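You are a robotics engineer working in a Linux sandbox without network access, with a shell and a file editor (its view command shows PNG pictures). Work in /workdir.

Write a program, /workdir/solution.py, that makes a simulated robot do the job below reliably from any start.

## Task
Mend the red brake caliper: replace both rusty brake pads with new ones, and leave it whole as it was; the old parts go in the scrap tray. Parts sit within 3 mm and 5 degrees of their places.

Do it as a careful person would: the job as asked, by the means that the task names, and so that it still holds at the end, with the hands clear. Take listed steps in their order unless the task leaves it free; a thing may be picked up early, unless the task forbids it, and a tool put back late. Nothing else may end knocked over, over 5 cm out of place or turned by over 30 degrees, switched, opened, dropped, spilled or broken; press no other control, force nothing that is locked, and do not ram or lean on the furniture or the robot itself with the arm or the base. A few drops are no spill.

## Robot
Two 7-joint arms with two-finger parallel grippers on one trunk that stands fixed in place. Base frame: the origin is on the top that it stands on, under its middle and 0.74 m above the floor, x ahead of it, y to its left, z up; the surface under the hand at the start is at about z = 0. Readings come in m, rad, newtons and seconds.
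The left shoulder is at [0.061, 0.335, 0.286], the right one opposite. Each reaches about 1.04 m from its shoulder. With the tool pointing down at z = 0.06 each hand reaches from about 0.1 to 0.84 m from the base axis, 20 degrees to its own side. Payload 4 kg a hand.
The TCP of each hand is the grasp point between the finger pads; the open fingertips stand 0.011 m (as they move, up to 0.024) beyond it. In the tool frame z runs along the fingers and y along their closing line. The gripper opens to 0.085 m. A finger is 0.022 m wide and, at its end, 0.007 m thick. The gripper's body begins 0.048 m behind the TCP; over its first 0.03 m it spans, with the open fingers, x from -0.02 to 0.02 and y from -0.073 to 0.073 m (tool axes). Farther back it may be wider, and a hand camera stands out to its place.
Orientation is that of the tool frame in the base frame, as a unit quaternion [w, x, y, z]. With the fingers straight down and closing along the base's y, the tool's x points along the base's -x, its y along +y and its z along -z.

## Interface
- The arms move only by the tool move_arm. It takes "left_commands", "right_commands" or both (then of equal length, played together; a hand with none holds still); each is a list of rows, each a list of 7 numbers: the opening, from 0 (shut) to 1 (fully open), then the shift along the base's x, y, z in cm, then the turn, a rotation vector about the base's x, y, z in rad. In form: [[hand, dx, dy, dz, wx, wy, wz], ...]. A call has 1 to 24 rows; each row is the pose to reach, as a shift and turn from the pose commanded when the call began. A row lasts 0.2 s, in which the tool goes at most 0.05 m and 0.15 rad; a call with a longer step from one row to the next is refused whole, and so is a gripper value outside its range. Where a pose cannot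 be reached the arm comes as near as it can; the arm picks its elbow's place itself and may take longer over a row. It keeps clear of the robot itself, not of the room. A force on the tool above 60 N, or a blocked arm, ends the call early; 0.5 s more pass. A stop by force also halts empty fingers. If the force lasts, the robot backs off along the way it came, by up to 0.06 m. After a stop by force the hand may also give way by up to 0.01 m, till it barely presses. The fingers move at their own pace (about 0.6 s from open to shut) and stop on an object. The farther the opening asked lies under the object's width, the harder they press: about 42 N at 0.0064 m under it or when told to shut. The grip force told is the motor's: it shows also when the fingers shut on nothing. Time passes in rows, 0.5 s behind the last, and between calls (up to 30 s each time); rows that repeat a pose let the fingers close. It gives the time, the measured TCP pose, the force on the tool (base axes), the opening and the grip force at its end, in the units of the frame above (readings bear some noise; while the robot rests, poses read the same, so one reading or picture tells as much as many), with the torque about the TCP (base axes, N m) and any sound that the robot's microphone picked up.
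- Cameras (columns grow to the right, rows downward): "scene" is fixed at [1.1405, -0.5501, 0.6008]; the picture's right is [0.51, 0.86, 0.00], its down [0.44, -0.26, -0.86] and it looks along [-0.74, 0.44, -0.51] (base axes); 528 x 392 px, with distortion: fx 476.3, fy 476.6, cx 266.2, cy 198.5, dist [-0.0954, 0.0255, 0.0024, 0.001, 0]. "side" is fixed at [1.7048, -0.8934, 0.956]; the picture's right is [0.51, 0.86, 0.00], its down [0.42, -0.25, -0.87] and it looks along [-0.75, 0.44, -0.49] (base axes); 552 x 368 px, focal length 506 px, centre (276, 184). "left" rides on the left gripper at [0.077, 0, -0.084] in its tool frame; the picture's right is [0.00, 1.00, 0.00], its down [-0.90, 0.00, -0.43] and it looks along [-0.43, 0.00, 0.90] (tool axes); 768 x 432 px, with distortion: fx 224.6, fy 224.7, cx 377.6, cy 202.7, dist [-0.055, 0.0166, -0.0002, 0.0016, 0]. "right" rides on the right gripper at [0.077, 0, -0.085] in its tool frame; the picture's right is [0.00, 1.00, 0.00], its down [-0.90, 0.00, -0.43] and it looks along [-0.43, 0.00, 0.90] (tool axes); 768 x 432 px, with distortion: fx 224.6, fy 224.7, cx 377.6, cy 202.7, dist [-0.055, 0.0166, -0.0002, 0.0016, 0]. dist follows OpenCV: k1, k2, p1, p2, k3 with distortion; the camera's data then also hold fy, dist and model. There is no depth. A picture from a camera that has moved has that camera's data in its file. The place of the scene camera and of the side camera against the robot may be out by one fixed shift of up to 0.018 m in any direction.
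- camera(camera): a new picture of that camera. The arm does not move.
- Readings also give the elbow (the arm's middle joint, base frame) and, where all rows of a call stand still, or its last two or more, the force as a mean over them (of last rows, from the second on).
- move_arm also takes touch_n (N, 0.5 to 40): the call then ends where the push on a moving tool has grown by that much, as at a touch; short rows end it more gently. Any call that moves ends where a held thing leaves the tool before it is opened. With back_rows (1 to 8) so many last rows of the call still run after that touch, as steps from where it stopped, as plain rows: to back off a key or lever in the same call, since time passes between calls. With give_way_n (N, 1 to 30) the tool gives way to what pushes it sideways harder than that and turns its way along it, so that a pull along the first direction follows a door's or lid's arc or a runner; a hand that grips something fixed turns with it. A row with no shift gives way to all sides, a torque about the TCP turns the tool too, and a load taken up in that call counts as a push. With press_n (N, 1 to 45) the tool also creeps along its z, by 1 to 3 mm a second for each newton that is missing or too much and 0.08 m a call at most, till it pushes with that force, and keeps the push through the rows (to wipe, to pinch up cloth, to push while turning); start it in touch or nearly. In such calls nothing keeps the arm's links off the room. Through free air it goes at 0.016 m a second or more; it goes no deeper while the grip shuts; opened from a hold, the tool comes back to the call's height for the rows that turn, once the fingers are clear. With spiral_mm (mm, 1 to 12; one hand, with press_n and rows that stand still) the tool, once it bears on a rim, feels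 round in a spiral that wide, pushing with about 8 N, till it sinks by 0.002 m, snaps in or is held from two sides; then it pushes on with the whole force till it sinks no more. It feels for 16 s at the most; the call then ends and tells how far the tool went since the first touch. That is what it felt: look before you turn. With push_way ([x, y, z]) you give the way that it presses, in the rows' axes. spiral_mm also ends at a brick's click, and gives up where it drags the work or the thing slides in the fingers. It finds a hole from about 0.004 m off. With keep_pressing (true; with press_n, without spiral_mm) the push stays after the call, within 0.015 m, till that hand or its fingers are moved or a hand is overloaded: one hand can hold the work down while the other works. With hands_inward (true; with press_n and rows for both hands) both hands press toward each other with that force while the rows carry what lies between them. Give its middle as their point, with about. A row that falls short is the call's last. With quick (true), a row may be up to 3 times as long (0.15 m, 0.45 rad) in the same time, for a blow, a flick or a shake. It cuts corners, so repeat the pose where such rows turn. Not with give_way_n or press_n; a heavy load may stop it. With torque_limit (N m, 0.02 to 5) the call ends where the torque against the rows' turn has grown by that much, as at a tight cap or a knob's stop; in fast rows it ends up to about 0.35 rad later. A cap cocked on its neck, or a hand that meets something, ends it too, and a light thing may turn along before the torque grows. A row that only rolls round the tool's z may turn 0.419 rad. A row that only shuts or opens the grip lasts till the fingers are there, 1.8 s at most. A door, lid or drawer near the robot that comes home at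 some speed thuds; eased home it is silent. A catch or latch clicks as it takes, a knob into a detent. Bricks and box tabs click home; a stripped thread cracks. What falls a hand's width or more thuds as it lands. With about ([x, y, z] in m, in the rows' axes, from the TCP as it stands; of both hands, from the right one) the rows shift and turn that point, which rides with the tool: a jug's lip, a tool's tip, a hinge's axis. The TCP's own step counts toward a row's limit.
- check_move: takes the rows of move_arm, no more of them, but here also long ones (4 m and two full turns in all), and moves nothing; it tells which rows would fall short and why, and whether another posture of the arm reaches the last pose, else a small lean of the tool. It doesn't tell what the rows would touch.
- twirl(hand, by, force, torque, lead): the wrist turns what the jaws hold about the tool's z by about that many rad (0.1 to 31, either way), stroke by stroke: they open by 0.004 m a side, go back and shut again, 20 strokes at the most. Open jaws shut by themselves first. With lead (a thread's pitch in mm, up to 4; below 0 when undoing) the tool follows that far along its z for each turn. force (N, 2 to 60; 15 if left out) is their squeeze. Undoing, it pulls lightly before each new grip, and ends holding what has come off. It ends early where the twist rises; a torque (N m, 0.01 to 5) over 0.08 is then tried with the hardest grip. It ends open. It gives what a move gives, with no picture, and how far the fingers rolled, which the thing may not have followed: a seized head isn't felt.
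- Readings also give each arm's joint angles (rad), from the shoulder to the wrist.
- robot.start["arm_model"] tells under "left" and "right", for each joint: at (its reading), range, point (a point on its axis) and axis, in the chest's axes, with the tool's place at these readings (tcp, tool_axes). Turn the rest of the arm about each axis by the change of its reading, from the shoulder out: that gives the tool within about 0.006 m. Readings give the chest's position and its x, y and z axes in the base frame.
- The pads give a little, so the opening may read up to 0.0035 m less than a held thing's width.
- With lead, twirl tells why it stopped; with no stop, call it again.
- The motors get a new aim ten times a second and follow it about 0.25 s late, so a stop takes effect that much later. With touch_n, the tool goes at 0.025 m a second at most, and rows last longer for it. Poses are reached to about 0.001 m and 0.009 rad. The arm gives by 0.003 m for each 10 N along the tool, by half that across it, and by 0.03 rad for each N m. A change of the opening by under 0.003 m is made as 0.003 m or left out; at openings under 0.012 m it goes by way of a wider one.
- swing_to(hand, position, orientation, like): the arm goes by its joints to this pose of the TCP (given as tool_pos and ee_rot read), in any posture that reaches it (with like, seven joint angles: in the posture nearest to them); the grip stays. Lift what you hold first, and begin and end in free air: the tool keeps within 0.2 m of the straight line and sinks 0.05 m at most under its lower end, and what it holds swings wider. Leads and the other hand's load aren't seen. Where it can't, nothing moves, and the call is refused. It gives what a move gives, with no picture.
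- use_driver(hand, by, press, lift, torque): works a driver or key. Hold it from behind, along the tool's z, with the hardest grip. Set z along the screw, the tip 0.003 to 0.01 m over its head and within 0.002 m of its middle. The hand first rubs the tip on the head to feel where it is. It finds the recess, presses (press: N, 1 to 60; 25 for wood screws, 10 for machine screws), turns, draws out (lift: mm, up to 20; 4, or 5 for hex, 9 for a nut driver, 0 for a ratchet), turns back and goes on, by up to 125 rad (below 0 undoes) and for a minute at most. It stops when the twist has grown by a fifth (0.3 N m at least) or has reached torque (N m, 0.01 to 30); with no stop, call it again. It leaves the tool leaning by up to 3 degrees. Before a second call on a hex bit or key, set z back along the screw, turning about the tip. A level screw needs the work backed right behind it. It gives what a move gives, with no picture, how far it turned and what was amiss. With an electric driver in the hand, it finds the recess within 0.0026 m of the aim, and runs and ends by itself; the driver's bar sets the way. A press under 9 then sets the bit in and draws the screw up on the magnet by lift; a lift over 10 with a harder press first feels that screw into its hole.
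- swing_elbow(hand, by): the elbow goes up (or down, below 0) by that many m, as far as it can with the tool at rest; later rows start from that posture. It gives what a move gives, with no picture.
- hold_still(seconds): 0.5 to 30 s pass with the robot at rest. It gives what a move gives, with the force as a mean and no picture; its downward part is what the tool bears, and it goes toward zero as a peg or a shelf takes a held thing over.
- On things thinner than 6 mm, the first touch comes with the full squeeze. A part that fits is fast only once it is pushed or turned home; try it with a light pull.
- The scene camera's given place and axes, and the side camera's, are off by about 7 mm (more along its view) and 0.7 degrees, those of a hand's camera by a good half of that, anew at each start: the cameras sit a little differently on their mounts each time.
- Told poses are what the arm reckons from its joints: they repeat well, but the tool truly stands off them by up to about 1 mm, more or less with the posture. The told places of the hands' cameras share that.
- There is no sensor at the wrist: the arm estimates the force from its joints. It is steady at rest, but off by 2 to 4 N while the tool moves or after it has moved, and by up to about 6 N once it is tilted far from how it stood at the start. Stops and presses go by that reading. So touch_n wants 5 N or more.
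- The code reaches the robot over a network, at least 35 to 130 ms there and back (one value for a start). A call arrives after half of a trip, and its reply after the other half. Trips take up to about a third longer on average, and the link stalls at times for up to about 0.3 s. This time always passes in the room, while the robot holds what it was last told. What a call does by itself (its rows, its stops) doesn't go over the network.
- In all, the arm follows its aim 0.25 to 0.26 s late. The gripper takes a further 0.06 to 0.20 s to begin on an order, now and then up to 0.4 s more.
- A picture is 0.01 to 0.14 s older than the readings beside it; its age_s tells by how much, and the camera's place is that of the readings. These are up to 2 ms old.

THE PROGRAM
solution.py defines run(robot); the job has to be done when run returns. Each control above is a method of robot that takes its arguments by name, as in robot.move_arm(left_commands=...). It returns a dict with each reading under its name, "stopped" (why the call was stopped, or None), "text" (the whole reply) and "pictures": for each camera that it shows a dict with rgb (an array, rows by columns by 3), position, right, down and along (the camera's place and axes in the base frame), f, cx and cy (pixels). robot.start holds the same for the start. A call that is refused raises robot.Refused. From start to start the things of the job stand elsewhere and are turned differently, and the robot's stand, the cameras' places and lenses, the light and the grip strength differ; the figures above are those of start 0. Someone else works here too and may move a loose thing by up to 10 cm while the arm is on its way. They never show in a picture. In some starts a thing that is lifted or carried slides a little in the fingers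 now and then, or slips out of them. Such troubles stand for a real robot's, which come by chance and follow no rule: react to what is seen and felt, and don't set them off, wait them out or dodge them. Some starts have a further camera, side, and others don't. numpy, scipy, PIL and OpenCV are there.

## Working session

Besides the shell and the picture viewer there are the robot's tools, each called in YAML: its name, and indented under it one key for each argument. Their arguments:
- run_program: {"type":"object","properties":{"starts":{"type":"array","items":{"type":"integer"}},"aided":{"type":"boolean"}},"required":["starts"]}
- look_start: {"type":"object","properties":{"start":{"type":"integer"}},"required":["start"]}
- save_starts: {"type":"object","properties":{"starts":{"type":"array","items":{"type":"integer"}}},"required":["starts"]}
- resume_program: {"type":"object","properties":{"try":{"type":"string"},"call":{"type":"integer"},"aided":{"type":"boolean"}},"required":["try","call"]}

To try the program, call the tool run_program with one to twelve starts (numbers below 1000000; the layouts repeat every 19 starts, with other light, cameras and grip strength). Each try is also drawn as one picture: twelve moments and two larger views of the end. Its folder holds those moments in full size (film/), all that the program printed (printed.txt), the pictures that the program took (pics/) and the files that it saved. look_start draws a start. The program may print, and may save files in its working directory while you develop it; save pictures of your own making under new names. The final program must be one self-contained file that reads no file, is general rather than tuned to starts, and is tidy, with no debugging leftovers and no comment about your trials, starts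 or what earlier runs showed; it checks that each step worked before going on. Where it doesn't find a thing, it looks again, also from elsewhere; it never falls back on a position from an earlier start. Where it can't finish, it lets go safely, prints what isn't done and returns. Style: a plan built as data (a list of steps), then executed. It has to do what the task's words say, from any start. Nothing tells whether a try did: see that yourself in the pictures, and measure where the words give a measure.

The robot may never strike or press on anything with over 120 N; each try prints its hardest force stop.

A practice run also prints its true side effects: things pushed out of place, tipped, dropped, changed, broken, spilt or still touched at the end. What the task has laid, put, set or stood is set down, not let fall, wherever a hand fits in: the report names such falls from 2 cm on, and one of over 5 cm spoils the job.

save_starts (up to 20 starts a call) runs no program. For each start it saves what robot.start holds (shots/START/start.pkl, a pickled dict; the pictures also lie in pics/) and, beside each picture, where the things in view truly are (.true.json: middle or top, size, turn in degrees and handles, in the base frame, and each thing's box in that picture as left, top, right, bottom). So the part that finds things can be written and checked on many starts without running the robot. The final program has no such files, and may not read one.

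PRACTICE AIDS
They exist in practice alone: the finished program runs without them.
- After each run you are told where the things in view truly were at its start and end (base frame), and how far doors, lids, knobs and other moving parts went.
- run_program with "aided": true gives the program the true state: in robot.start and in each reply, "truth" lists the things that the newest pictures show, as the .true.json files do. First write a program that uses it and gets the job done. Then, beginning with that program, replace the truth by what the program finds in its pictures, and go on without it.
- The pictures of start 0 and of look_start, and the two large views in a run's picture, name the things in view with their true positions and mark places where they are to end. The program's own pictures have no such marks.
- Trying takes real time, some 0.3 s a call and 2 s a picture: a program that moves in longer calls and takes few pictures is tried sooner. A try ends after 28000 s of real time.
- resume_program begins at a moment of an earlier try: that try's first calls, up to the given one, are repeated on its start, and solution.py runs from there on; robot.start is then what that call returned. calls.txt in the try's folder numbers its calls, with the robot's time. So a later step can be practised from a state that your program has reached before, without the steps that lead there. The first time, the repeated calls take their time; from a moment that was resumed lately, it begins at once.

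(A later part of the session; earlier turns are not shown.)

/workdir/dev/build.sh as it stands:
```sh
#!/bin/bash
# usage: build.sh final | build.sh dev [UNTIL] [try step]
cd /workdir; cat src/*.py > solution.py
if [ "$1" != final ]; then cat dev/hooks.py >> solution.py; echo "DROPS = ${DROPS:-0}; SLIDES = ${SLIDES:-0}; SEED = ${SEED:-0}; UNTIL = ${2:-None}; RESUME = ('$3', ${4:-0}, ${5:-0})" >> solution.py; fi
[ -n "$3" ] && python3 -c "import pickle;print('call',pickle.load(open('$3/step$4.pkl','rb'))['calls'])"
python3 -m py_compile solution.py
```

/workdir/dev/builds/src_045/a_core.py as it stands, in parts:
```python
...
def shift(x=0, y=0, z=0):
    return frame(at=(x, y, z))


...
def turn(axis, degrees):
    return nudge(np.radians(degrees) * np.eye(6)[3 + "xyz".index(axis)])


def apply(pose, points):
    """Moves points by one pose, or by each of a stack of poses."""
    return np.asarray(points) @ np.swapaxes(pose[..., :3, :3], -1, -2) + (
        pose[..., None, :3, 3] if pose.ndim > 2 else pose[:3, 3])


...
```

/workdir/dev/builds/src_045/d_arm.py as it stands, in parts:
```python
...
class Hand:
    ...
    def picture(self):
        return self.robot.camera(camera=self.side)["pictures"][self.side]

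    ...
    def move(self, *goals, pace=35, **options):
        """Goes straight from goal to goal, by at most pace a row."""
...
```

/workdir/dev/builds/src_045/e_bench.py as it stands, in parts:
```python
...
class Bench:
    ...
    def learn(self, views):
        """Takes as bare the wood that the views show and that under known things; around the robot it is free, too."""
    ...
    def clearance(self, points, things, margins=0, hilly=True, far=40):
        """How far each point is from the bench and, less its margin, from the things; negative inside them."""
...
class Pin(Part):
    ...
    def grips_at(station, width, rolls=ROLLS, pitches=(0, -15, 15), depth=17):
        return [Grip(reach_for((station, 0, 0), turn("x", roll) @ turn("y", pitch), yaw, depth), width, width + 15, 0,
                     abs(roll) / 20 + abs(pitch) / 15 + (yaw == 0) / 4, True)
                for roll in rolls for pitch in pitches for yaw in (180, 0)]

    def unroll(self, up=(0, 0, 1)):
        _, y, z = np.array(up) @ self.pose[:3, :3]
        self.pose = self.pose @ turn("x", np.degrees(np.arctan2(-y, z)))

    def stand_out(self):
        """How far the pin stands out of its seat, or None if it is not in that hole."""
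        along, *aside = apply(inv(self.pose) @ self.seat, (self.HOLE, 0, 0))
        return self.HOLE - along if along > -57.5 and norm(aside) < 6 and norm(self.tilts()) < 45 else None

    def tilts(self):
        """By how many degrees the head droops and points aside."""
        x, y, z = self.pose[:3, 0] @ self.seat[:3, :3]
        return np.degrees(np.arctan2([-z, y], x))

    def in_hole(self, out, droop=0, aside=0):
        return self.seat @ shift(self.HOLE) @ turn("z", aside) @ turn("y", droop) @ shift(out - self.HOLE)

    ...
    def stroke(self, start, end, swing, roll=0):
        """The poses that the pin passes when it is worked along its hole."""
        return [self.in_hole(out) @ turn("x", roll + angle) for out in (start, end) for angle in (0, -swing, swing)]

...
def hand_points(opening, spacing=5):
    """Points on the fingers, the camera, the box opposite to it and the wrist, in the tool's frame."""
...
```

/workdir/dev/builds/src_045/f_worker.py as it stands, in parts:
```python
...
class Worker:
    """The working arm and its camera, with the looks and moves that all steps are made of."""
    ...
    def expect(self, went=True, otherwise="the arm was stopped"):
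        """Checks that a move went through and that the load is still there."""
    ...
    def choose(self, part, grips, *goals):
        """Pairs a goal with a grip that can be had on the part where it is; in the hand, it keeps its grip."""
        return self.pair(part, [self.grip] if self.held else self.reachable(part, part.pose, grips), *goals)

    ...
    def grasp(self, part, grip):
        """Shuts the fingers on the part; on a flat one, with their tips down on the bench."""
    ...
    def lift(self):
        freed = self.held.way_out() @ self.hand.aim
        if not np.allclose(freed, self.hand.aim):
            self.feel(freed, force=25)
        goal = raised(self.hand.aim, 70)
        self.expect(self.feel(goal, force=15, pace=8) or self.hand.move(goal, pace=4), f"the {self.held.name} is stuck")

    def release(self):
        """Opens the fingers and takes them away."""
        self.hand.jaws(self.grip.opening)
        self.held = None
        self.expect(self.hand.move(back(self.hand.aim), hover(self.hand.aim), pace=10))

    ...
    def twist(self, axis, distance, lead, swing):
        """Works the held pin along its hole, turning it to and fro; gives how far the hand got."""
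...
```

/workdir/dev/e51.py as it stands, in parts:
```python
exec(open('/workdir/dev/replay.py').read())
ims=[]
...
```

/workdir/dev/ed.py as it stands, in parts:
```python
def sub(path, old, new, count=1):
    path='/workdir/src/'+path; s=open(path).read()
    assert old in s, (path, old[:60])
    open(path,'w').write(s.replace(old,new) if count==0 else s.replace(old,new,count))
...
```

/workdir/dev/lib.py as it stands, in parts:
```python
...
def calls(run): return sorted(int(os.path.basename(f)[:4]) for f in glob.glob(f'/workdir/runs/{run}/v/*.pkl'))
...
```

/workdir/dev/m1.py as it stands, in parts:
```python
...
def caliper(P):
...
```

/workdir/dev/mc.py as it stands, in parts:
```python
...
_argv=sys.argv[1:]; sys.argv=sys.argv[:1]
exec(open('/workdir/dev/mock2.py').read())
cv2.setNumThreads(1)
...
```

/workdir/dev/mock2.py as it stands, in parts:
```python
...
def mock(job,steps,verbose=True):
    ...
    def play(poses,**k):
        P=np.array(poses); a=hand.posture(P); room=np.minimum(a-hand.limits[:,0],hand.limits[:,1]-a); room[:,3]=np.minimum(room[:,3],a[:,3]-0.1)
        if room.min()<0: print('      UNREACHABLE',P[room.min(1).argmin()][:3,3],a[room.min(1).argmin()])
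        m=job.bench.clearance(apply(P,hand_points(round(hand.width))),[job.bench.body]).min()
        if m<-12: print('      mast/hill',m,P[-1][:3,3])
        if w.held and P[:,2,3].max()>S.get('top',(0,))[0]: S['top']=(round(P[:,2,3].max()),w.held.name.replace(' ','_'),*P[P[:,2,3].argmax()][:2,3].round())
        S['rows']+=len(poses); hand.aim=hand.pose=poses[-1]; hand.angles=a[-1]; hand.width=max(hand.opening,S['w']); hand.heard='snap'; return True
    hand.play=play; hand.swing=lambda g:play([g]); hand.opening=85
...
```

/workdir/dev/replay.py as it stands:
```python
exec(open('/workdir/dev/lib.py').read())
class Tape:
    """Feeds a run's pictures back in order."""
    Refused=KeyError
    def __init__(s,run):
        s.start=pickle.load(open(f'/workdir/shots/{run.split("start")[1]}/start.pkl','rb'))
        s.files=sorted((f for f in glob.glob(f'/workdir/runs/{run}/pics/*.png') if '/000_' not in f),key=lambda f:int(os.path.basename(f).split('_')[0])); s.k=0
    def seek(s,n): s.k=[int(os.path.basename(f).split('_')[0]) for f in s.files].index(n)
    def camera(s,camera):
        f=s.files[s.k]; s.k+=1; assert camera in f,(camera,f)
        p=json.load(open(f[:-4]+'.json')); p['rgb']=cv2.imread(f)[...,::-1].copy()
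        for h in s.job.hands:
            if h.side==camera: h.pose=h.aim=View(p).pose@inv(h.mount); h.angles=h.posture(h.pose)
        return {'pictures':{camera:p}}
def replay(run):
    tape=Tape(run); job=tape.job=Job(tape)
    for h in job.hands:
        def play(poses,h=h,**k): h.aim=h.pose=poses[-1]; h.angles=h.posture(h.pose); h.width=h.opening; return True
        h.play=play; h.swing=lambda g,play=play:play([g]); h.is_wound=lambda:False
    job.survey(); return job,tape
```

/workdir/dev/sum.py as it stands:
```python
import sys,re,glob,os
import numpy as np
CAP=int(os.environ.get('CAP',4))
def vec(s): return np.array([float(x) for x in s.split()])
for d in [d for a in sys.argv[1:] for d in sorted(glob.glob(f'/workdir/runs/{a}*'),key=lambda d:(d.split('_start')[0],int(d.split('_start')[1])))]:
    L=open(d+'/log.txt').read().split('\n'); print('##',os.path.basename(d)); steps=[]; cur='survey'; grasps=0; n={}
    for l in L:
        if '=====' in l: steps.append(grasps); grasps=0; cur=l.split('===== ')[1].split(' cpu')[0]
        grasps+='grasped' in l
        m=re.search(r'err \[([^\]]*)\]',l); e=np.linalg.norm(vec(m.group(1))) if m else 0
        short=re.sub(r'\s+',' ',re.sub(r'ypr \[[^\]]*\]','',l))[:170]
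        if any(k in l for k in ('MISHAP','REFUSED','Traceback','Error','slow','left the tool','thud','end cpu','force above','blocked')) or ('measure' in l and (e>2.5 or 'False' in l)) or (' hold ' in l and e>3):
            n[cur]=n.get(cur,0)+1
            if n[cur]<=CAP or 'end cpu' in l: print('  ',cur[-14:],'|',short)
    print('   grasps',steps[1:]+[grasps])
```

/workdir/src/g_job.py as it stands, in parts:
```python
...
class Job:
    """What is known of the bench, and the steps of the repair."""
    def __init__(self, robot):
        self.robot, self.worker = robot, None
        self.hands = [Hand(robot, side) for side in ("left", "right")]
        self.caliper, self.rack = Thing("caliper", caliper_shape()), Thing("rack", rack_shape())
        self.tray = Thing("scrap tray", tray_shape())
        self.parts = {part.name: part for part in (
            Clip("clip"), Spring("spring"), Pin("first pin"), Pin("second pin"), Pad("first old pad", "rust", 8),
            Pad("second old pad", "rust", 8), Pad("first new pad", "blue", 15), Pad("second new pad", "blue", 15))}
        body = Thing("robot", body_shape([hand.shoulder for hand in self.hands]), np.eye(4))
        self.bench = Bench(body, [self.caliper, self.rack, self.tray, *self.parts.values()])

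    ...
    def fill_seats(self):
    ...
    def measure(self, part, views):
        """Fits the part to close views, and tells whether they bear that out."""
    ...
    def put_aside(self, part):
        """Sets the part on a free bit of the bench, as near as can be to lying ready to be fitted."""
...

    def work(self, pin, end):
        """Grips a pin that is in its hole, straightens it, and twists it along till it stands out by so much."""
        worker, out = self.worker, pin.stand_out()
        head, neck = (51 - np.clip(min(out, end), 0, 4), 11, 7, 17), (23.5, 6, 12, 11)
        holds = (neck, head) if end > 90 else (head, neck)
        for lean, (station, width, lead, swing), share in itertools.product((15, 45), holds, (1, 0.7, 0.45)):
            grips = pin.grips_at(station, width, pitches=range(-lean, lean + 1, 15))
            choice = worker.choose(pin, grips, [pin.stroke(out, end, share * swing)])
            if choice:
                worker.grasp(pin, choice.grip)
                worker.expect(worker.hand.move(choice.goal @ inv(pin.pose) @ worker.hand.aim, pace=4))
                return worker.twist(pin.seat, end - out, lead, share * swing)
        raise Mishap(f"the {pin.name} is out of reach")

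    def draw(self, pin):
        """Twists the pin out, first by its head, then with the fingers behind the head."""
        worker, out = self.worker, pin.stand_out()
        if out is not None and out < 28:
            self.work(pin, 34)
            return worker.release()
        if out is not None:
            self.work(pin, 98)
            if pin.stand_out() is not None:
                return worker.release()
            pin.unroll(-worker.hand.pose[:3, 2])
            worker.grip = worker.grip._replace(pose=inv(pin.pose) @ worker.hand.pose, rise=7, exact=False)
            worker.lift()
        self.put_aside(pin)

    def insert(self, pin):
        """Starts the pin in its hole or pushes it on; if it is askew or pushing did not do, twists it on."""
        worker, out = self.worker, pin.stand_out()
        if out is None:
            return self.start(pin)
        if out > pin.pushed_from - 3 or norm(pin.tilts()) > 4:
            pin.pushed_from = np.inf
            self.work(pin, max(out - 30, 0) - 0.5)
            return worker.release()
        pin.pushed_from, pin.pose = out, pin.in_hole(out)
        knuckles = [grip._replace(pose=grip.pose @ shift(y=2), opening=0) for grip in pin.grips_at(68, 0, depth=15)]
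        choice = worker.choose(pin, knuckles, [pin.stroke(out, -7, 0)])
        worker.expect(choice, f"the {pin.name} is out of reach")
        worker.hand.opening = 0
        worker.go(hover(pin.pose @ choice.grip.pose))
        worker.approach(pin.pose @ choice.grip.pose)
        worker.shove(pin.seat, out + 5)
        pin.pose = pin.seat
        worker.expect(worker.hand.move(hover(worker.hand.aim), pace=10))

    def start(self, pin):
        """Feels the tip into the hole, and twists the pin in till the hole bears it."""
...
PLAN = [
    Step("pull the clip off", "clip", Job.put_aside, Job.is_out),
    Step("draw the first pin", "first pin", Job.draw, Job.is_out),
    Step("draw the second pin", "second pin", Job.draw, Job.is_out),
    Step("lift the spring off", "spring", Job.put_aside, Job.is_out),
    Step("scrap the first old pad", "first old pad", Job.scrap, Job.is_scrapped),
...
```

```bash
cd /workdir && python3 - <<'EOF'
exec(open('/workdir/dev/ed.py').read())
s=open('/workdir/src/g_job.py').read()
a=s.index('    def work(self, pin, end):'); b=s.index('    def insert(self, pin):')
s=s[:a]+'''    def work(self, pin, end):
        """Grips a pin that is in its hole, straightens it, and twists it along till it stands out by so much.

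        It is put aside if it comes out, or if it hangs by its tip so that it cannot be straightened.
        """
        worker, hand, out = self.worker, self.worker.hand, pin.stand_out()
        head, neck = (51 - np.clip(min(out, end), 0, 4), 11, 7, 17), (23.5, 6, 12, 11)
        holds = (neck, head) if end > 90 else (head, neck)
        for lean, (station, width, lead, swing), share in itertools.product((15, 45), holds, (1, 0.7, 0.45)):
            grips = pin.grips_at(station, width, pitches=range(-lean, lean + 1, 15))
            choice = worker.choose(pin, grips, [pin.stroke(out, end, share * swing)])
            if choice:
                worker.grasp(pin, choice.grip)
                worker.expect(hand.move(choice.goal @ inv(pin.pose) @ hand.aim, pace=4))
                worker.twist(pin.seat, end - out, lead, share * swing)
                if pin.stand_out() is not None:
                    return worker.release()
                pin.unroll(-hand.pose[:3, 2])
                worker.grip = worker.grip._replace(pose=inv(pin.pose) @ hand.pose, rise=7, exact=False)
                worker.lift()
                break
        worker.expect(worker.held or out > 70, f"the {pin.name} is out of reach")
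        self.put_aside(pin)

    def draw(self, pin):
        """Twists the pin out, first by its head, then with the fingers behind the head."""
        out = pin.stand_out()
        if out is None:
            return self.put_aside(pin)
        self.work(pin, 34 if out < 28 else 98)

'''+s[b:]
open('/workdir/src/g_job.py','w').write(s)
sub('g_job.py','''            self.work(pin, max(out - 30, 0) - 0.5)
            return worker.release()
''','''            return self.work(pin, max(out - 30, 0) - 0.5)
''')
EOF
(timeout 550 python3 dev/e52.py 026_start15 028_start133 > /tmp/a.txt 2>&1 & timeout 550 python3 dev/e52.py 027_start115 028_start139 > /tmp/b.txt 2>&1; wait); cat /tmp/a.txt /tmp/b.txt
```

```text
026_start15 first pin 38 {'draw': [], 'insert': []} 116s
026_start15 second pin 38 {'draw': [], 'insert': []} 125s
028_start133 first pin 38 {'draw': [], 'insert': []} 2s
028_start133 second pin 38 {'draw': [], 'insert': []} 4s
027_start115 first pin 38 {'draw': [], 'insert': []} 96s
027_start115 second pin 38 {'draw': [], 'insert': []} 112s
028_start139 first pin 38 {'draw': [], 'insert': []} 3s
028_start139 second pin 38 {'draw': [], 'insert': []} 5s
```

```bash
cd /workdir && cat > dev/mock3.py <<'EOF'
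# whole plan with ideal physics on a replayed survey, things jittered
import sys,io,contextlib
args=sys.argv[1:]; sys.argv=sys.argv[:1]
exec(open('/workdir/dev/mock2.py').read())
src=open('/workdir/dev/replay.py').read().split('\n',1)[1]; exec(src)
import copy as _c
N=int(os.environ.get('N',3))
for run in args:
    search=_search; job,tape=replay(run); P={t.name:t.pose for t in job.bench.things}; B=job.bench; maps=(B.wood,B.bare); W=job.worker
    for k in range(N):
        rng=np.random.default_rng(int(run[-4:])*10+k)
        job=Job(tape); b=job.bench; hand=[h for h in job.hands if h.side==W.hand.side][0]; job.worker=Worker(hand,b); hand.pose=hand.aim=W.hand.pose; hand.angles=W.hand.angles; hand.text=''
        J=lambda mm,deg:shift(*rng.uniform(-mm,mm,2))@turn('z',rng.uniform(-deg,deg))
        job.caliper.pose=P['caliper']@J(3,1); job.rack.pose=P['rack']@J(4,2); job.tray.pose=P['scrap tray']@J(6,5)
        for n in ('first new pad','second new pad'): job.parts[n].pose=job.rack.pose@inv(P['rack'])@P[n]
        job.fill_seats(); b.wood,b.bare=maps; b.learn([])
        f=io.StringIO()
        with contextlib.redirect_stdout(f): mock(job,PLAN)
        step='';out=[];g=0
        for l in f.getvalue().split('\n'):
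            if l[:1].isalpha() and l[0].islower() and not l.startswith('cpu'): step=l
            elif 'grip' in l: g+=1
            elif l.strip(): out.append(step[-14:]+': '+l.strip()[:60])
        print(run,int(run[-4:])%19,k,'choices',g,' | '.join(out),flush=True)
EOF
(N=5 python3 dev/mock3.py 046_start2029 045_start2010 > /tmp/a.txt 2>&1 & N=5 python3 dev/mock3.py 046_start2034 046_start2015 > /tmp/b.txt 2>&1; wait); cat /tmp/a.txt /tmp/b.txt | cut -c1-400
```

```text
046_start2029 15 0 choices 19 l the clip off: mast/hill -12.297035759754522 [ 456.9 -440.1   70. ] |  the first pin: none 0s | second new pad: none 0s | ap the clip on: mast/hill -13.719024266439021 [162.8  -7.2 160.5] | ap the clip on: cpu 41 388 clip 466.0 41.0
046_start2029 15 1 choices 19  the first pin: none 0s | second new pad: none 0s | second new pad: mast/hill -27.033274859843516 [156.1 202.4 130.1] | ap the clip on: cpu 41 391 clip 472.0 35.0
046_start2029 15 2 choices 19 second new pad: none 0s | ap the clip on: cpu 39 391 clip 474.0 33.0
046_start2029 15 3 choices 19 l the clip off: mast/hill -12.064490675225159 [ 456.9 -440.1   70. ] |  the first pin: none 0s | second new pad: none 0s | ap the clip on: mast/hill -13.403798689992186 [161.9  -7.3 160.5] | ap the clip on: cpu 39 388 clip 465.0 43.0
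046_start2029 15 4 choices 19 l the clip off: mast/hill -12.389663560317445 [ 456.9 -440.1   70. ] | second new pad: none 0s | ap the clip on: mast/hill -13.801503181275677 [165.1  -7.1 160.5] | ap the clip on: cpu 37 388 clip 467.0 41.0
045_start2010 15 0 choices 19 second new pad: none 0s | ap the clip on: mast/hill -13.334007479575007 [165.2  -8.8 160.5] | ap the clip on: cpu 35 388 clip 466.0 41.0
045_start2010 15 1 choices 19  the first pin: none 0s | second new pad: none 0s | second new pad: mast/hill -27.109359055319487 [154.9 202.1 130.1] | ap the clip on: mast/hill -13.282988477141316 [163.5  -8.9 160.5] | ap the clip on: cpu 40 388 clip 466.0 41.0
045_start2010 15 2 choices 19 second new pad: none 0s | second new pad: mast/hill -23.83508101943255 [220.  60. 127.] | ap the clip on: mast/hill -12.912116279500367 [166.  -12.4 160.5] | ap the clip on: cpu 37 388 clip 467.0 40.0
045_start2010 15 3 choices 19  the first pin: none 0s | second new pad: none 0s | second new pad: mast/hill -27.11357622754744 [153.4 201.2 130.1] | ap the clip on: mast/hill -13.302830579298018 [163.1  -9.4 160.5] | ap the clip on: cpu 37 388 clip 466.0 41.0
045_start2010 15 4 choices 19 l the clip off: mast/hill -12.155449977060357 [ 456.9 -440.1   70. ] | second new pad: none 0s | ap the clip on: mast/hill -13.492348187216749 [165.8  -7.9 160.5] | ap the clip on: cpu 14 388 clip 466.0 41.0
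046_start2034 1 0 choices 19 second new pad: none 0s | ap the clip on: cpu 36 369 second_new_pad 293.0 121.0
046_start2034 1 1 choices 19  the first pin: none 0s | second new pad: none 0s | ap the clip on: cpu 36 376 second_new_pad 548.0 -76.0
046_start2034 1 2 choices 19 second new pad: none 0s | he spring back: mast/hill -49.5745516843715 [ 376.3 -321.2   79.9] | ap the clip on: cpu 35 369 second_new_pad 294.0 121.0
046_start2034 1 3 choices 19 second new pad: none 0s | ap the clip on: cpu 29 377 second_new_pad 553.0 -87.0
046_start2034 1 4 choices 19 second new pad: none 0s | ap the clip on: cpu 38 361 clip 609.0 -298.0
046_start2015 1 0 choices 19 second new pad: none 0s | ap the clip on: cpu 33 434 clip 524.0 -35.0
046_start2015 1 1 choices 19  the first pin: none 0s | second new pad: none 0s | ap the clip on: cpu 33 434 clip 523.0 -33.0
046_start2015 1 2 choices 19 second new pad: none 0s | ap the clip on: cpu 35 434 clip 524.0 -34.0
046_start2015 1 3 choices 19 second new pad: none 0s | ap the clip on: cpu 33 434 clip 525.0 -36.0
046_start2015 1 4 choices 19  the first pin: none 0s | second new pad: none 0s | ap the clip on: cpu 35 434 clip 523.0 -33.0
```

```bash
cd /workdir && python3 - <<'EOF'
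s=open('dev/mock2.py').read()
s=s.replace("""if m<-12: print('      mast/hill',m,P[-1][:3,3])""","""if m<-12:
            Q=apply(P,hand_points(round(hand.width))).reshape(-1,3); c=job.bench.clearance(Q,[job.bench.body]); k=c.argmin()
            print('      mast' if job.bench.clearance(Q[k:k+1],[job.bench.body],hilly=False)[0]<-12 else '      hill',round(m),Q[k].round(),hand_points(round(hand.width))[k%len(hand_points(round(hand.width)))].round())""")
open('dev/mock2.py','w').write(s)
EOF
(N=3 python3 dev/mock3.py 045_start2010 > /tmp/a.txt 2>&1 & N=3 python3 dev/mock3.py 046_start2034 > /tmp/b.txt 2>&1; wait); cat /tmp/a.txt /tmp/b.txt | cut -c1-400
```

```text
045_start2010 15 0 choices 19 second new pad: none 0s | ap the clip on: hill -13 [360.   8. 277.] [-11.  10.  24.] | ap the clip on: cpu 37 388 clip 466.0 41.0
045_start2010 15 1 choices 19  the first pin: none 0s | second new pad: none 0s | second new pad: mast -27 [104. 280. 206.] [100.  25. -68.] | ap the clip on: hill -13 [360.   8. 277.] [-11.  10.  24.] | ap the clip on: cpu 33 388 clip 466.0 41.0
045_start2010 15 2 choices 19 second new pad: none 0s | second new pad: hill -24 [303. 119. 256.] [100.  25. -68.] | ap the clip on: hill -13 [360.   6. 277.] [-11.  10.  24.] | ap the clip on: cpu 33 388 clip 467.0 40.0
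046_start2034 1 0 choices 19 second new pad: none 0s | ap the clip on: cpu 34 369 second_new_pad 293.0 121.0
046_start2034 1 1 choices 19  the first pin: none 0s | second new pad: none 0s | ap the clip on: cpu 31 376 second_new_pad 548.0 -76.0
046_start2034 1 2 choices 19 second new pad: none 0s | he spring back: hill -50 [ 350. -181.  240.] [ 20. -74. -29.] | ap the clip on: cpu 34 369 second_new_pad 294.0 121.0
```

View /tmp/m2029.png

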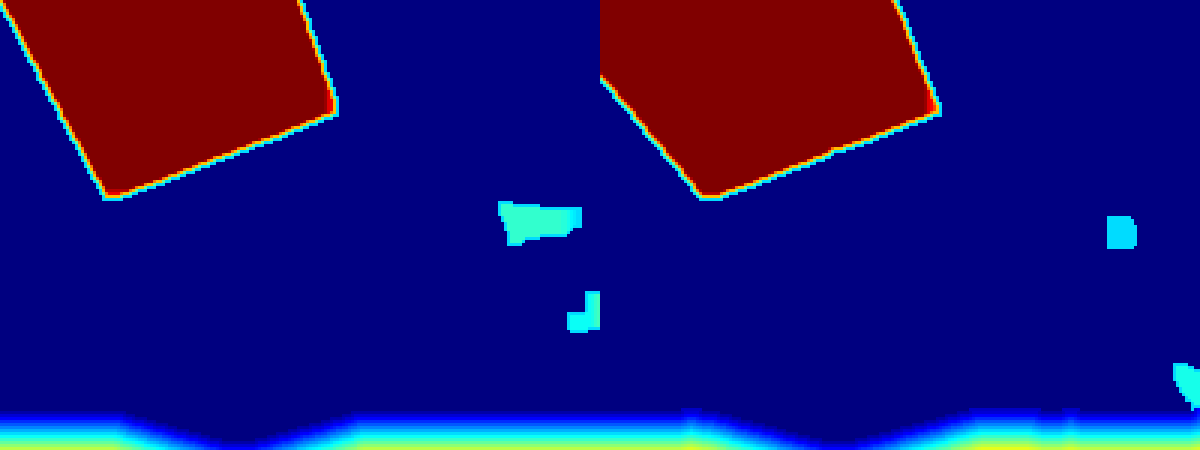

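```bash
cd /workdir && cat > dev/e54.py <<'EOF'
exec(open('/workdir/dev/replay.py').read())
run='046_start2034'; job,tape=replay(run); w=job.worker; P=job.parts
for n in ('first new pad','second new pad','spring'): P[n].pose=P[n].seat
def see(name,first,count,guess):
    tape.seek(first); P[name].pose=guess; vs=[w.picture() for _ in range(count)]; print(name,job.measure(P[name],vs),P[name].centre)
P['clip'].pose=shift(500,-419)@turn('z',-148)@P['clip'].rests[0]; see('clip',84,2,P['clip'].pose)
see('second pin',361,2,shift(222,64)@turn('z',-33)@P['second pin'].rests[0])
P['first old pad'].pose=shift(215,-318,3)@P['first old pad'].rests[1]; P['second old pad'].pose=shift(226,-394,3)@P['first old pad'].rests[1]
p=P['first pin']; see('first pin',653,4,p.in_hole(70)); print(p.stand_out(),p.tilts())
cams=[int(l.split()[0]) for l in open(f'/workdir/runs/{run}/calls.txt') if 'camera' in l]; call=cams[tape.k-1]; print('call',call)
h=w.hand
d=dict(poses={t.name:(t.pose,getattr(t,'seat',None)) for t in job.bench.things},lens=w.lens,wood=w.wood,side=h.side,aim=h.aim,opening=85,held=None,grip=None,calls=call,pose=h.pose,width=85,angles=h.angles,maps=[np.packbits(job.bench.wood),np.packbits(job.bench.free)])
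os.makedirs('/workdir/dev/r2034',exist_ok=True); pickle.dump(d,open('/workdir/dev/r2034/step9.pkl','wb')); pickle.dump(tape.start,open('/workdir/dev/r2034/start.pkl','wb'))
for n in (665,750,767): see('first pin',n,4,p.pose); print(p.stand_out(),p.tilts())
EOF
python3 dev/e54.py; dev/build.sh dev None dev/r2034 9
```

```text
clip True [ 499.35 -419.49    3.06]
second pin True [223.1   64.05   4.41]
first pin True [ 132.95 -143.73   77.73]
76.02113838972068 [23.8  -6.06]
call 602
first pin True [ 133.35 -145.37   77.05]
77.75492264681893 [23.75 -5.29]
first pin True [ 132.83 -148.23   75.78]
80.9188551441041 [23.76 -5.63]
first pin True [ 132.85 -146.49   78.24]
78.36551275096332 [21.88 -5.81]
call 602
```

resume_program:
  try: "046_start2034"
  call: 602
  aided: true

```text
start 2034: the program ran to its end; ended at 1915 s after 302 calls; force stops 0; side effects: none; picture: runs/048_start2034/film.png
truly, at the start (base frame, m): new brake pad middle [0.145, 0.202, 0.036], turned -90.0 degrees; new brake pad middle [0.145, 0.138, 0.036], turned -90.0 degrees; cross spring middle [0.165, -0.07, 0.095], turned -90.0 degrees; pad pin middle [0.138, -0.072, 0.096], turned 178.0 degrees; pad pin middle [0.192, -0.072, 0.096], turned 178.0 degrees; pin clip middle [0.165, -0.029, 0.106], turned -90.0 degrees; rusty brake pad middle [0.165, -0.048, 0.072], turned -90.0 degrees; rusty brake pad middle [0.165, -0.092, 0.072], turned 90.0 degrees; scrap top [0.224, -0.352, 0.004], turned -105.0 degrees; leaflet middle [0.43, 0.022, 0.133], turned -89.0 degrees; scrap tray middle [0.224, -0.352, 0.015], turned -105.0 degrees
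truly, at the end (base frame, m): new brake pad middle [0.166, -0.051, 0.072], turned -90.0 degrees; new brake pad middle [0.165, -0.089, 0.072], turned 90.0 degrees; cross spring middle [0.165, -0.07, 0.095], turned -90.0 degrees; pad pin middle [0.138, -0.072, 0.096], turned 0.0 degrees; pad pin middle [0.192, -0.072, 0.096], turned 0.0 degrees; pin clip middle [0.165, -0.029, 0.106], turned -90.0 degrees; rusty brake pad middle [0.226, -0.394, 0.008], turned 74.0 degrees; rusty brake pad middle [0.215, -0.318, 0.008], turned 166.0 degrees; scrap top [0.224, -0.352, 0.004], turned -105.0 degrees; leaflet middle [0.428, 0.022, 0.133], turned -90.0 degrees
Both pads are replaced and the caliper is whole again.
```

```bash
cd /workdir && ls runs | tail -4 && CAP=12 python3 dev/sum.py 048 && grep -E "=====|choose|twist|grasped|shove |MISHAP|measure|drag" runs/048_start2034/log.txt | sed -E 's/ypr \[[^]]*\]//; s/ +/ /g' | cut -c1-190
```

```text
046_start2029
046_start2030
046_start2034
048_start2034
## 048_start2034
   first pin home |  667 1429.3 measure first pin True [ 139.4 -144.2 104.8] seat [72.4 2.1 8.9] err [1.4 5.8 8.8] true yaw 0.0 tilt 90
   first pin home |  675 1446.7 MISHAP in grasp the fingers missed the first pin
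   ap the clip on |  904 1915.0 end cpu 26.77 pics 31
   grasps [1, 2, 1]
 602 0.0 ===== push the first pin home cpu 1.25 pics 0
 607 1332.1 measure first pin True [ 133. -148.2 76.1] seat [ 76.4 -4.4 -19.9] err [-1. 0.8 -0.9] true yaw 3.0 tilt 114
 607 1332.1 choose: none
 607 1332.1 choose: none
 607 1332.1 choose: none
 607 1332.1 choose: none
 607 1332.1 choose: none
 607 1332.1 choose grip [19.1 8.2 14.2] [ 2.6 -4.8 -8.4] w 6 cost 3.64 goal [ 137.3 -152.8 96. ] tool z [-4.8 -2.6 -8.4] q [0.8 0.5 0. 2.2 0.2 1. 2.1]
 615 1348.3 grasped first pin [ 138.9 -172.1 81.5] w 5.60 q [ 0.8 0.5 -0.4 2.5 0.7 0.8 1.2]
 643 1384.2 twist -30.50 -> 26.97 [ 1.6 -2.6 -1.6]
 651 1399.7 measure first pin True [ 137.2 -149.5 96. ] seat [77.7 -0.1 0.1] err [-0.8 0.5 0. ] true yaw 0.0 tilt 90
 651 1399.7 choose grip [64.1 3.6 14.2] [ 2.6 -3.6 -9. ] w 0 cost 2.30 goal [ 137.3 -149.7 96. ] tool z [-3.6 -2.6 -9. ] q [0.8 0.4 0. 2.4 0.1 0.9 2.2]
 661 1416.2 shove 82.68 [142.1 3.4 14.3] [-0.1 -0.5 -2.2]
 667 1429.3 measure first pin True [ 139.4 -144.2 104.8] seat [72.4 2.1 8.9] err [1.4 5.8 8.8] true yaw 0.0 tilt 90
 667 1429.3 choose grip [42.6 3.4 16.1] [ 2.6 -2. -9.4] w 11 cost 1.90 goal [ 137.3 -145.5 96. ] tool z [-2. -2.6 -9.4] q [ 1. 0.3 0. 2.4 0. 0.8 -0.6]
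 675 1446.7 MISHAP in grasp the fingers missed the first pin
 686 1470.7 measure first pin True [ 137.5 -149.4 96. ] seat [77.6 0.2 0.2] err [-0.5 0.6 0. ] true yaw 0.0 tilt 90
 686 1470.7 choose grip [64.1 3.6 14.2] [ 2.6 -3.6 -9. ] w 0 cost 2.30 goal [ 137.3 -149.6 96. ] tool z [-3.6 -2.6 -9. ] q [0.8 0.4 0. 2.4 0.1 0.9 2.2]
 706 1500.8 shove 82.60 [63.9 3.1 13.5] [-0.6 -0.7 -0.6]
 717 1526.8 measure first pin True [137.2 -71.8 95.9] seat [0. 0. 0.] err [-0.8 0.2 -0.1] true yaw -1.0 tilt 90
 717 1526.8 ===== push the second pin home cpu 11.37 pics 14
 722 1540.3 measure second pin True [222.8 63.8 4.2] err [ 0.8 -0.2 0.2] true yaw -123.0 tilt 88
 722 1540.3 choose grip [-1.2 0. 23.4] [ 2.6 -0. -9.7] w 6 cost 1.00 goal [ 192.4 -168.9 96. ] tool z [-2. -2.6 -9.4] q [ 0.9 0.4 0. 2.2 -0. 0.9 2.4]
 737 1577.7 grasped second pin [224.5 62.8 26.6] w 6.10 q [ 0.7 0.8 0.4 1.9 0.1 0.5 -1.7]
 769 1630.9 twist -36.99 -> 37.00 [-0.2 -1.7 1.4]
 777 1646.7 measure second pin True [ 192.3 -129.6 94.6] seat [57.9 0. -1.3] err [0.3 0.4 0.6] true yaw 4.0 tilt 94
 777 1646.7 choose grip [68. 3.8 14.7] [-0. -3.7 -9.3] w 0 cost 1.16 goal [ 192.3 -129.9 96. ] tool z [-3.7 -0. -9.3] q [0.5 0.4 0. 2.3 0.2 0.8 1.9]
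 787 1664.2 shove 62.95 [124.1 3.7 15. ] [-0.2 -0.7 -3.4]
 793 1677.9 measure second pin True [ 192.3 -128.5 94.5] seat [56.8 0.1 -1.3] err [ 0.3 -0.5 0.5] true yaw 4.0 tilt 94
 793 1677.9 choose grip [42.6 0. 16.4] [ 2.6 0. -9.7] w 11 cost 1.54 goal [ 192.3 -128.8 96. ] tool z [ 0. -2.6 -9.7] q [ 1.1 0.3 0. 2.3 -0.2 0.7 -0.4]
 802 1694.8 grasped second pin [ 192.8 -172.1 108.8] w 10.90 q [ 1.1 0.3 -0.1 2.4 -0.2 0.7 -0.4]
 824 1730.2 twist -30.50 -> 30.40 [-3.9 2.7 -0.2]
 830 1743.3 measure second pin True [ 192.3 -105.6 95.9] seat [33.9 0. 0. ] err [ 0.3 0.4 -0.1] true yaw 0.0 tilt 90
 830 1743.3 choose grip [68. 3.8 14.7] [-0. -3.7 -9.3] w 0 cost 1.11 goal [ 192.2 -105.8 96. ] tool z [-3.7 -0. -9.3] q [0.6 0.4 0. 2.3 0.3 0.8 1.9]
 844 1767.6 shove 38.89 [67.2 3.8 14.2] [ 1.2 -2.4 -3.5]
 850 1780.9 measure second pin True [192.2 -71.7 95.9] seat [ 0. -0. 0.] err [ 0.2 0.3 -0.1] true yaw 0.0 tilt 90
 850 1780.9 ===== snap the clip on cpu 22.23 pics 26
 856 1799.0 measure clip True [ 499.5 -419. 3.1] err [-0.5 0. 0.1] true yaw -148.0 tilt 90
 856 1799.0 choose grip [-19.5 0. 24.5] [ 5. -0. -8.7] w 20 cost 0.00 goal [164.6 -29. 106. ] tool z [ 0. -5. -8.7] q [ 1.4 0.7 0. 1.7 -0.1 1.3 -0.2]
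 876 1852.6 grasped clip [ 479.4 -432.5 21.6] w 20.00 q [-0.9 1.1 0. 2.2 -1.4 -1.1 -0.2]
 903 1909.1 measure clip True [164.6 -29. 106. ] seat [0. 0. 0.] err [-0.4 0. -0. ] true yaw -90.0 tilt 0
```

```bash
cd /workdir && (N=1 timeout 570 python3 dev/mock3.py 045_start2000 045_start2001 045_start2002 045_start2003 045_start2004 045_start2005 045_start2006 045_start2007 045_start2008 > /tmp/a.txt 2>&1 & N=1 timeout 570 python3 dev/mock3.py 045_start2009 045_start2011 046_start2012 046_start2013 046_start2014 046_start2016 046_start2017 046_start2018 > /tmp/b.txt 2>&1; wait); cat /tmp/a.txt /tmp/b.txt | cut -c1-300; dev/build.sh dev None
```

```text
Traceback (most recent call last):
  File "/workdir/dev/mock3.py", line 9, in <module>
    search=_search; job,tape=replay(run); P={t.name:t.pose for t in job.bench.things}; B=job.bench; maps=(B.wood,B.bare); W=job.worker
                             ~~~~~~^^^^^
  File "<string>", line 15, in replay
  File "<string>", line 5, in __init__
FileNotFoundError: [Errno 2] No such file or directory: '/workdir/shots/2000/start.pkl'
Traceback (most recent call last):
  File "/workdir/dev/mock3.py", line 9, in <module>
    search=_search; job,tape=replay(run); P={t.name:t.pose for t in job.bench.things}; B=job.bench; maps=(B.wood,B.bare); W=job.worker
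                             ~~~~~~^^^^^
  File "<string>", line 15, in replay
  File "<string>", line 5, in __init__
FileNotFoundError: [Errno 2] No such file or directory: '/workdir/shots/2009/start.pkl'
```

save_starts:
  starts: [2000,2001,2002,2003,2004,2005,2006,2007,2008,2009,2011,2012,2013,2014,2016,2017,2018]

```text
shots/2000: start.pkl, pics/000_scene.true.json, pics/000_right.true.json, pics/000_left.true.json, pics/000_side.true.json
shots/2001: start.pkl, pics/000_scene.true.json, pics/000_right.true.json, pics/000_left.true.json, pics/000_side.true.json
shots/2002: start.pkl, pics/000_scene.true.json, pics/000_right.true.json, pics/000_left.true.json, pics/000_side.true.json
shots/2003: start.pkl, pics/000_scene.true.json, pics/000_right.true.json, pics/000_left.true.json, pics/000_side.true.json
shots/2004: start.pkl, pics/000_scene.true.json, pics/000_right.true.json, pics/000_left.true.json, pics/000_side.true.json
shots/2005: start.pkl, pics/000_scene.true.json, pics/000_right.true.json, pics/000_left.true.json, pics/000_side.true.json
shots/2006: start.pkl, pics/000_scene.true.json, pics/000_right.true.json, pics/000_left.true.json, pics/000_side.true.json
shots/2007: start.pkl, pics/000_scene.true.json, pics/000_right.true.json, pics/000_left.true.json, pics/000_side.true.json
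shots/2008: start.pkl, pics/000_scene.true.json, pics/000_right.true.json, pics/000_left.true.json, pics/000_side.true.json
shots/2009: start.pkl, pics/000_scene.true.json, pics/000_right.true.json, pics/000_left.true.json, pics/000_side.true.json
shots/2011: start.pkl, pics/000_scene.true.json, pics/000_right.true.json, pics/000_left.true.json, pics/000_side.true.json
shots/2012: start.pkl, pics/000_scene.true.json, pics/000_right.true.json, pics/000_left.true.json, pics/000_side.true.json
shots/2013: start.pkl, pics/000_scene.true.json, pics/000_right.true.json, pics/000_left.true.json, pics/000_side.true.json
shots/2014: start.pkl, pics/000_scene.true.json, pics/000_right.true.json, pics/000_left.true.json, pics/000_side.true.json
shots/2016: start.pkl, pics/000_scene.true.json, pics/000_right.true.json, pics/000_left.true.json, pics/000_side.true.json
shots/2017: start.pkl, pics/000_scene.true.json, pics/000_right.true.json, pics/000_left.true.json, pics/000_side.true.json
shots/2018: start.pkl, pics/000_scene.true.json, pics/000_right.true.json, pics/000_left.true.json, pics/000_side.true.json
```

```bash
cd /workdir && (N=1 timeout 570 python3 dev/mock3.py 045_start2000 045_start2001 045_start2002 045_start2003 045_start2004 045_start2005 045_start2006 045_start2007 045_start2008 > /tmp/a.txt 2>&1 & N=1 timeout 570 python3 dev/mock3.py 045_start2009 045_start2011 046_start2012 046_start2013 046_start2014 046_start2016 046_start2017 046_start2018 > /tmp/b.txt 2>&1; wait); cat /tmp/a.txt /tmp/b.txt | cut -c1-300
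```

```text
045_start2000 5 0 choices 18 ap the clip on: cpu 32 259 clip 874.0 -159.0
045_start2001 6 0 choices 19 second new pad: none 0s | ap the clip on: cpu 36 254 clip 641.0 201.0
045_start2002 7 0 choices 18 ap the clip on: cpu 31 249 spring 320.0 -37.0
045_start2003 8 0 choices 19 second new pad: none 0s | ap the clip on: cpu 32 239 clip 569.0 121.0
045_start2004 9 0 choices 19 second new pad: none 0s | second new pad: UNREACHABLE [792.9 154.8 237.8] [-0.3  1.2  0.   0.   0.1  1 | ap the clip on: cpu 32 288 clip 482.0 80.0
045_start2005 10 0 choices 19  first new pad: none 0s | ap the clip on: cpu 24 233 first_new_pad 412.0 -78.0
045_start2006 11 0 choices 19  first new pad: none 0s | ap the clip on: cpu 27 369 clip 571.0 92.0
045_start2007 12 0 choices 19 second new pad: none 0s | ap the clip on: cpu 11 251 clip 653.0 252.0
045_start2008 13 0 choices 18 ap the clip on: cpu 9 349 second_old_pad 616.0 -15.0
045_start2009 14 0 choices 19  first new pad: none 0s | ap the clip on: cpu 31 372 clip 576.0 31.0
045_start2011 16 0 choices 19 second new pad: none 0s | ap the clip on: cpu 30 251 clip 653.0 252.0
046_start2012 17 0 choices 18 ap the clip on: cpu 26 246 spring 348.0 -54.0
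046_start2013 18 0 choices 19 second new pad: none 0s | ap the clip on: cpu 30 251 clip 653.0 251.0
046_start2014 0 0 choices 19  first new pad: none 0s | ap the clip on: cpu 26 230 clip 604.0 -204.0
046_start2016 2 0 choices 19  first new pad: none 0s | ap the clip on: cpu 23 223 clip 662.0 -187.0
046_start2017 3 0 choices 19  first new pad: none 0s | ap the clip on: cpu 29 231 clip 601.0 -233.0
046_start2018 4 0 choices 19  first new pad: none 0s | ap the clip on: cpu 22 370 clip 630.0 124.0
```

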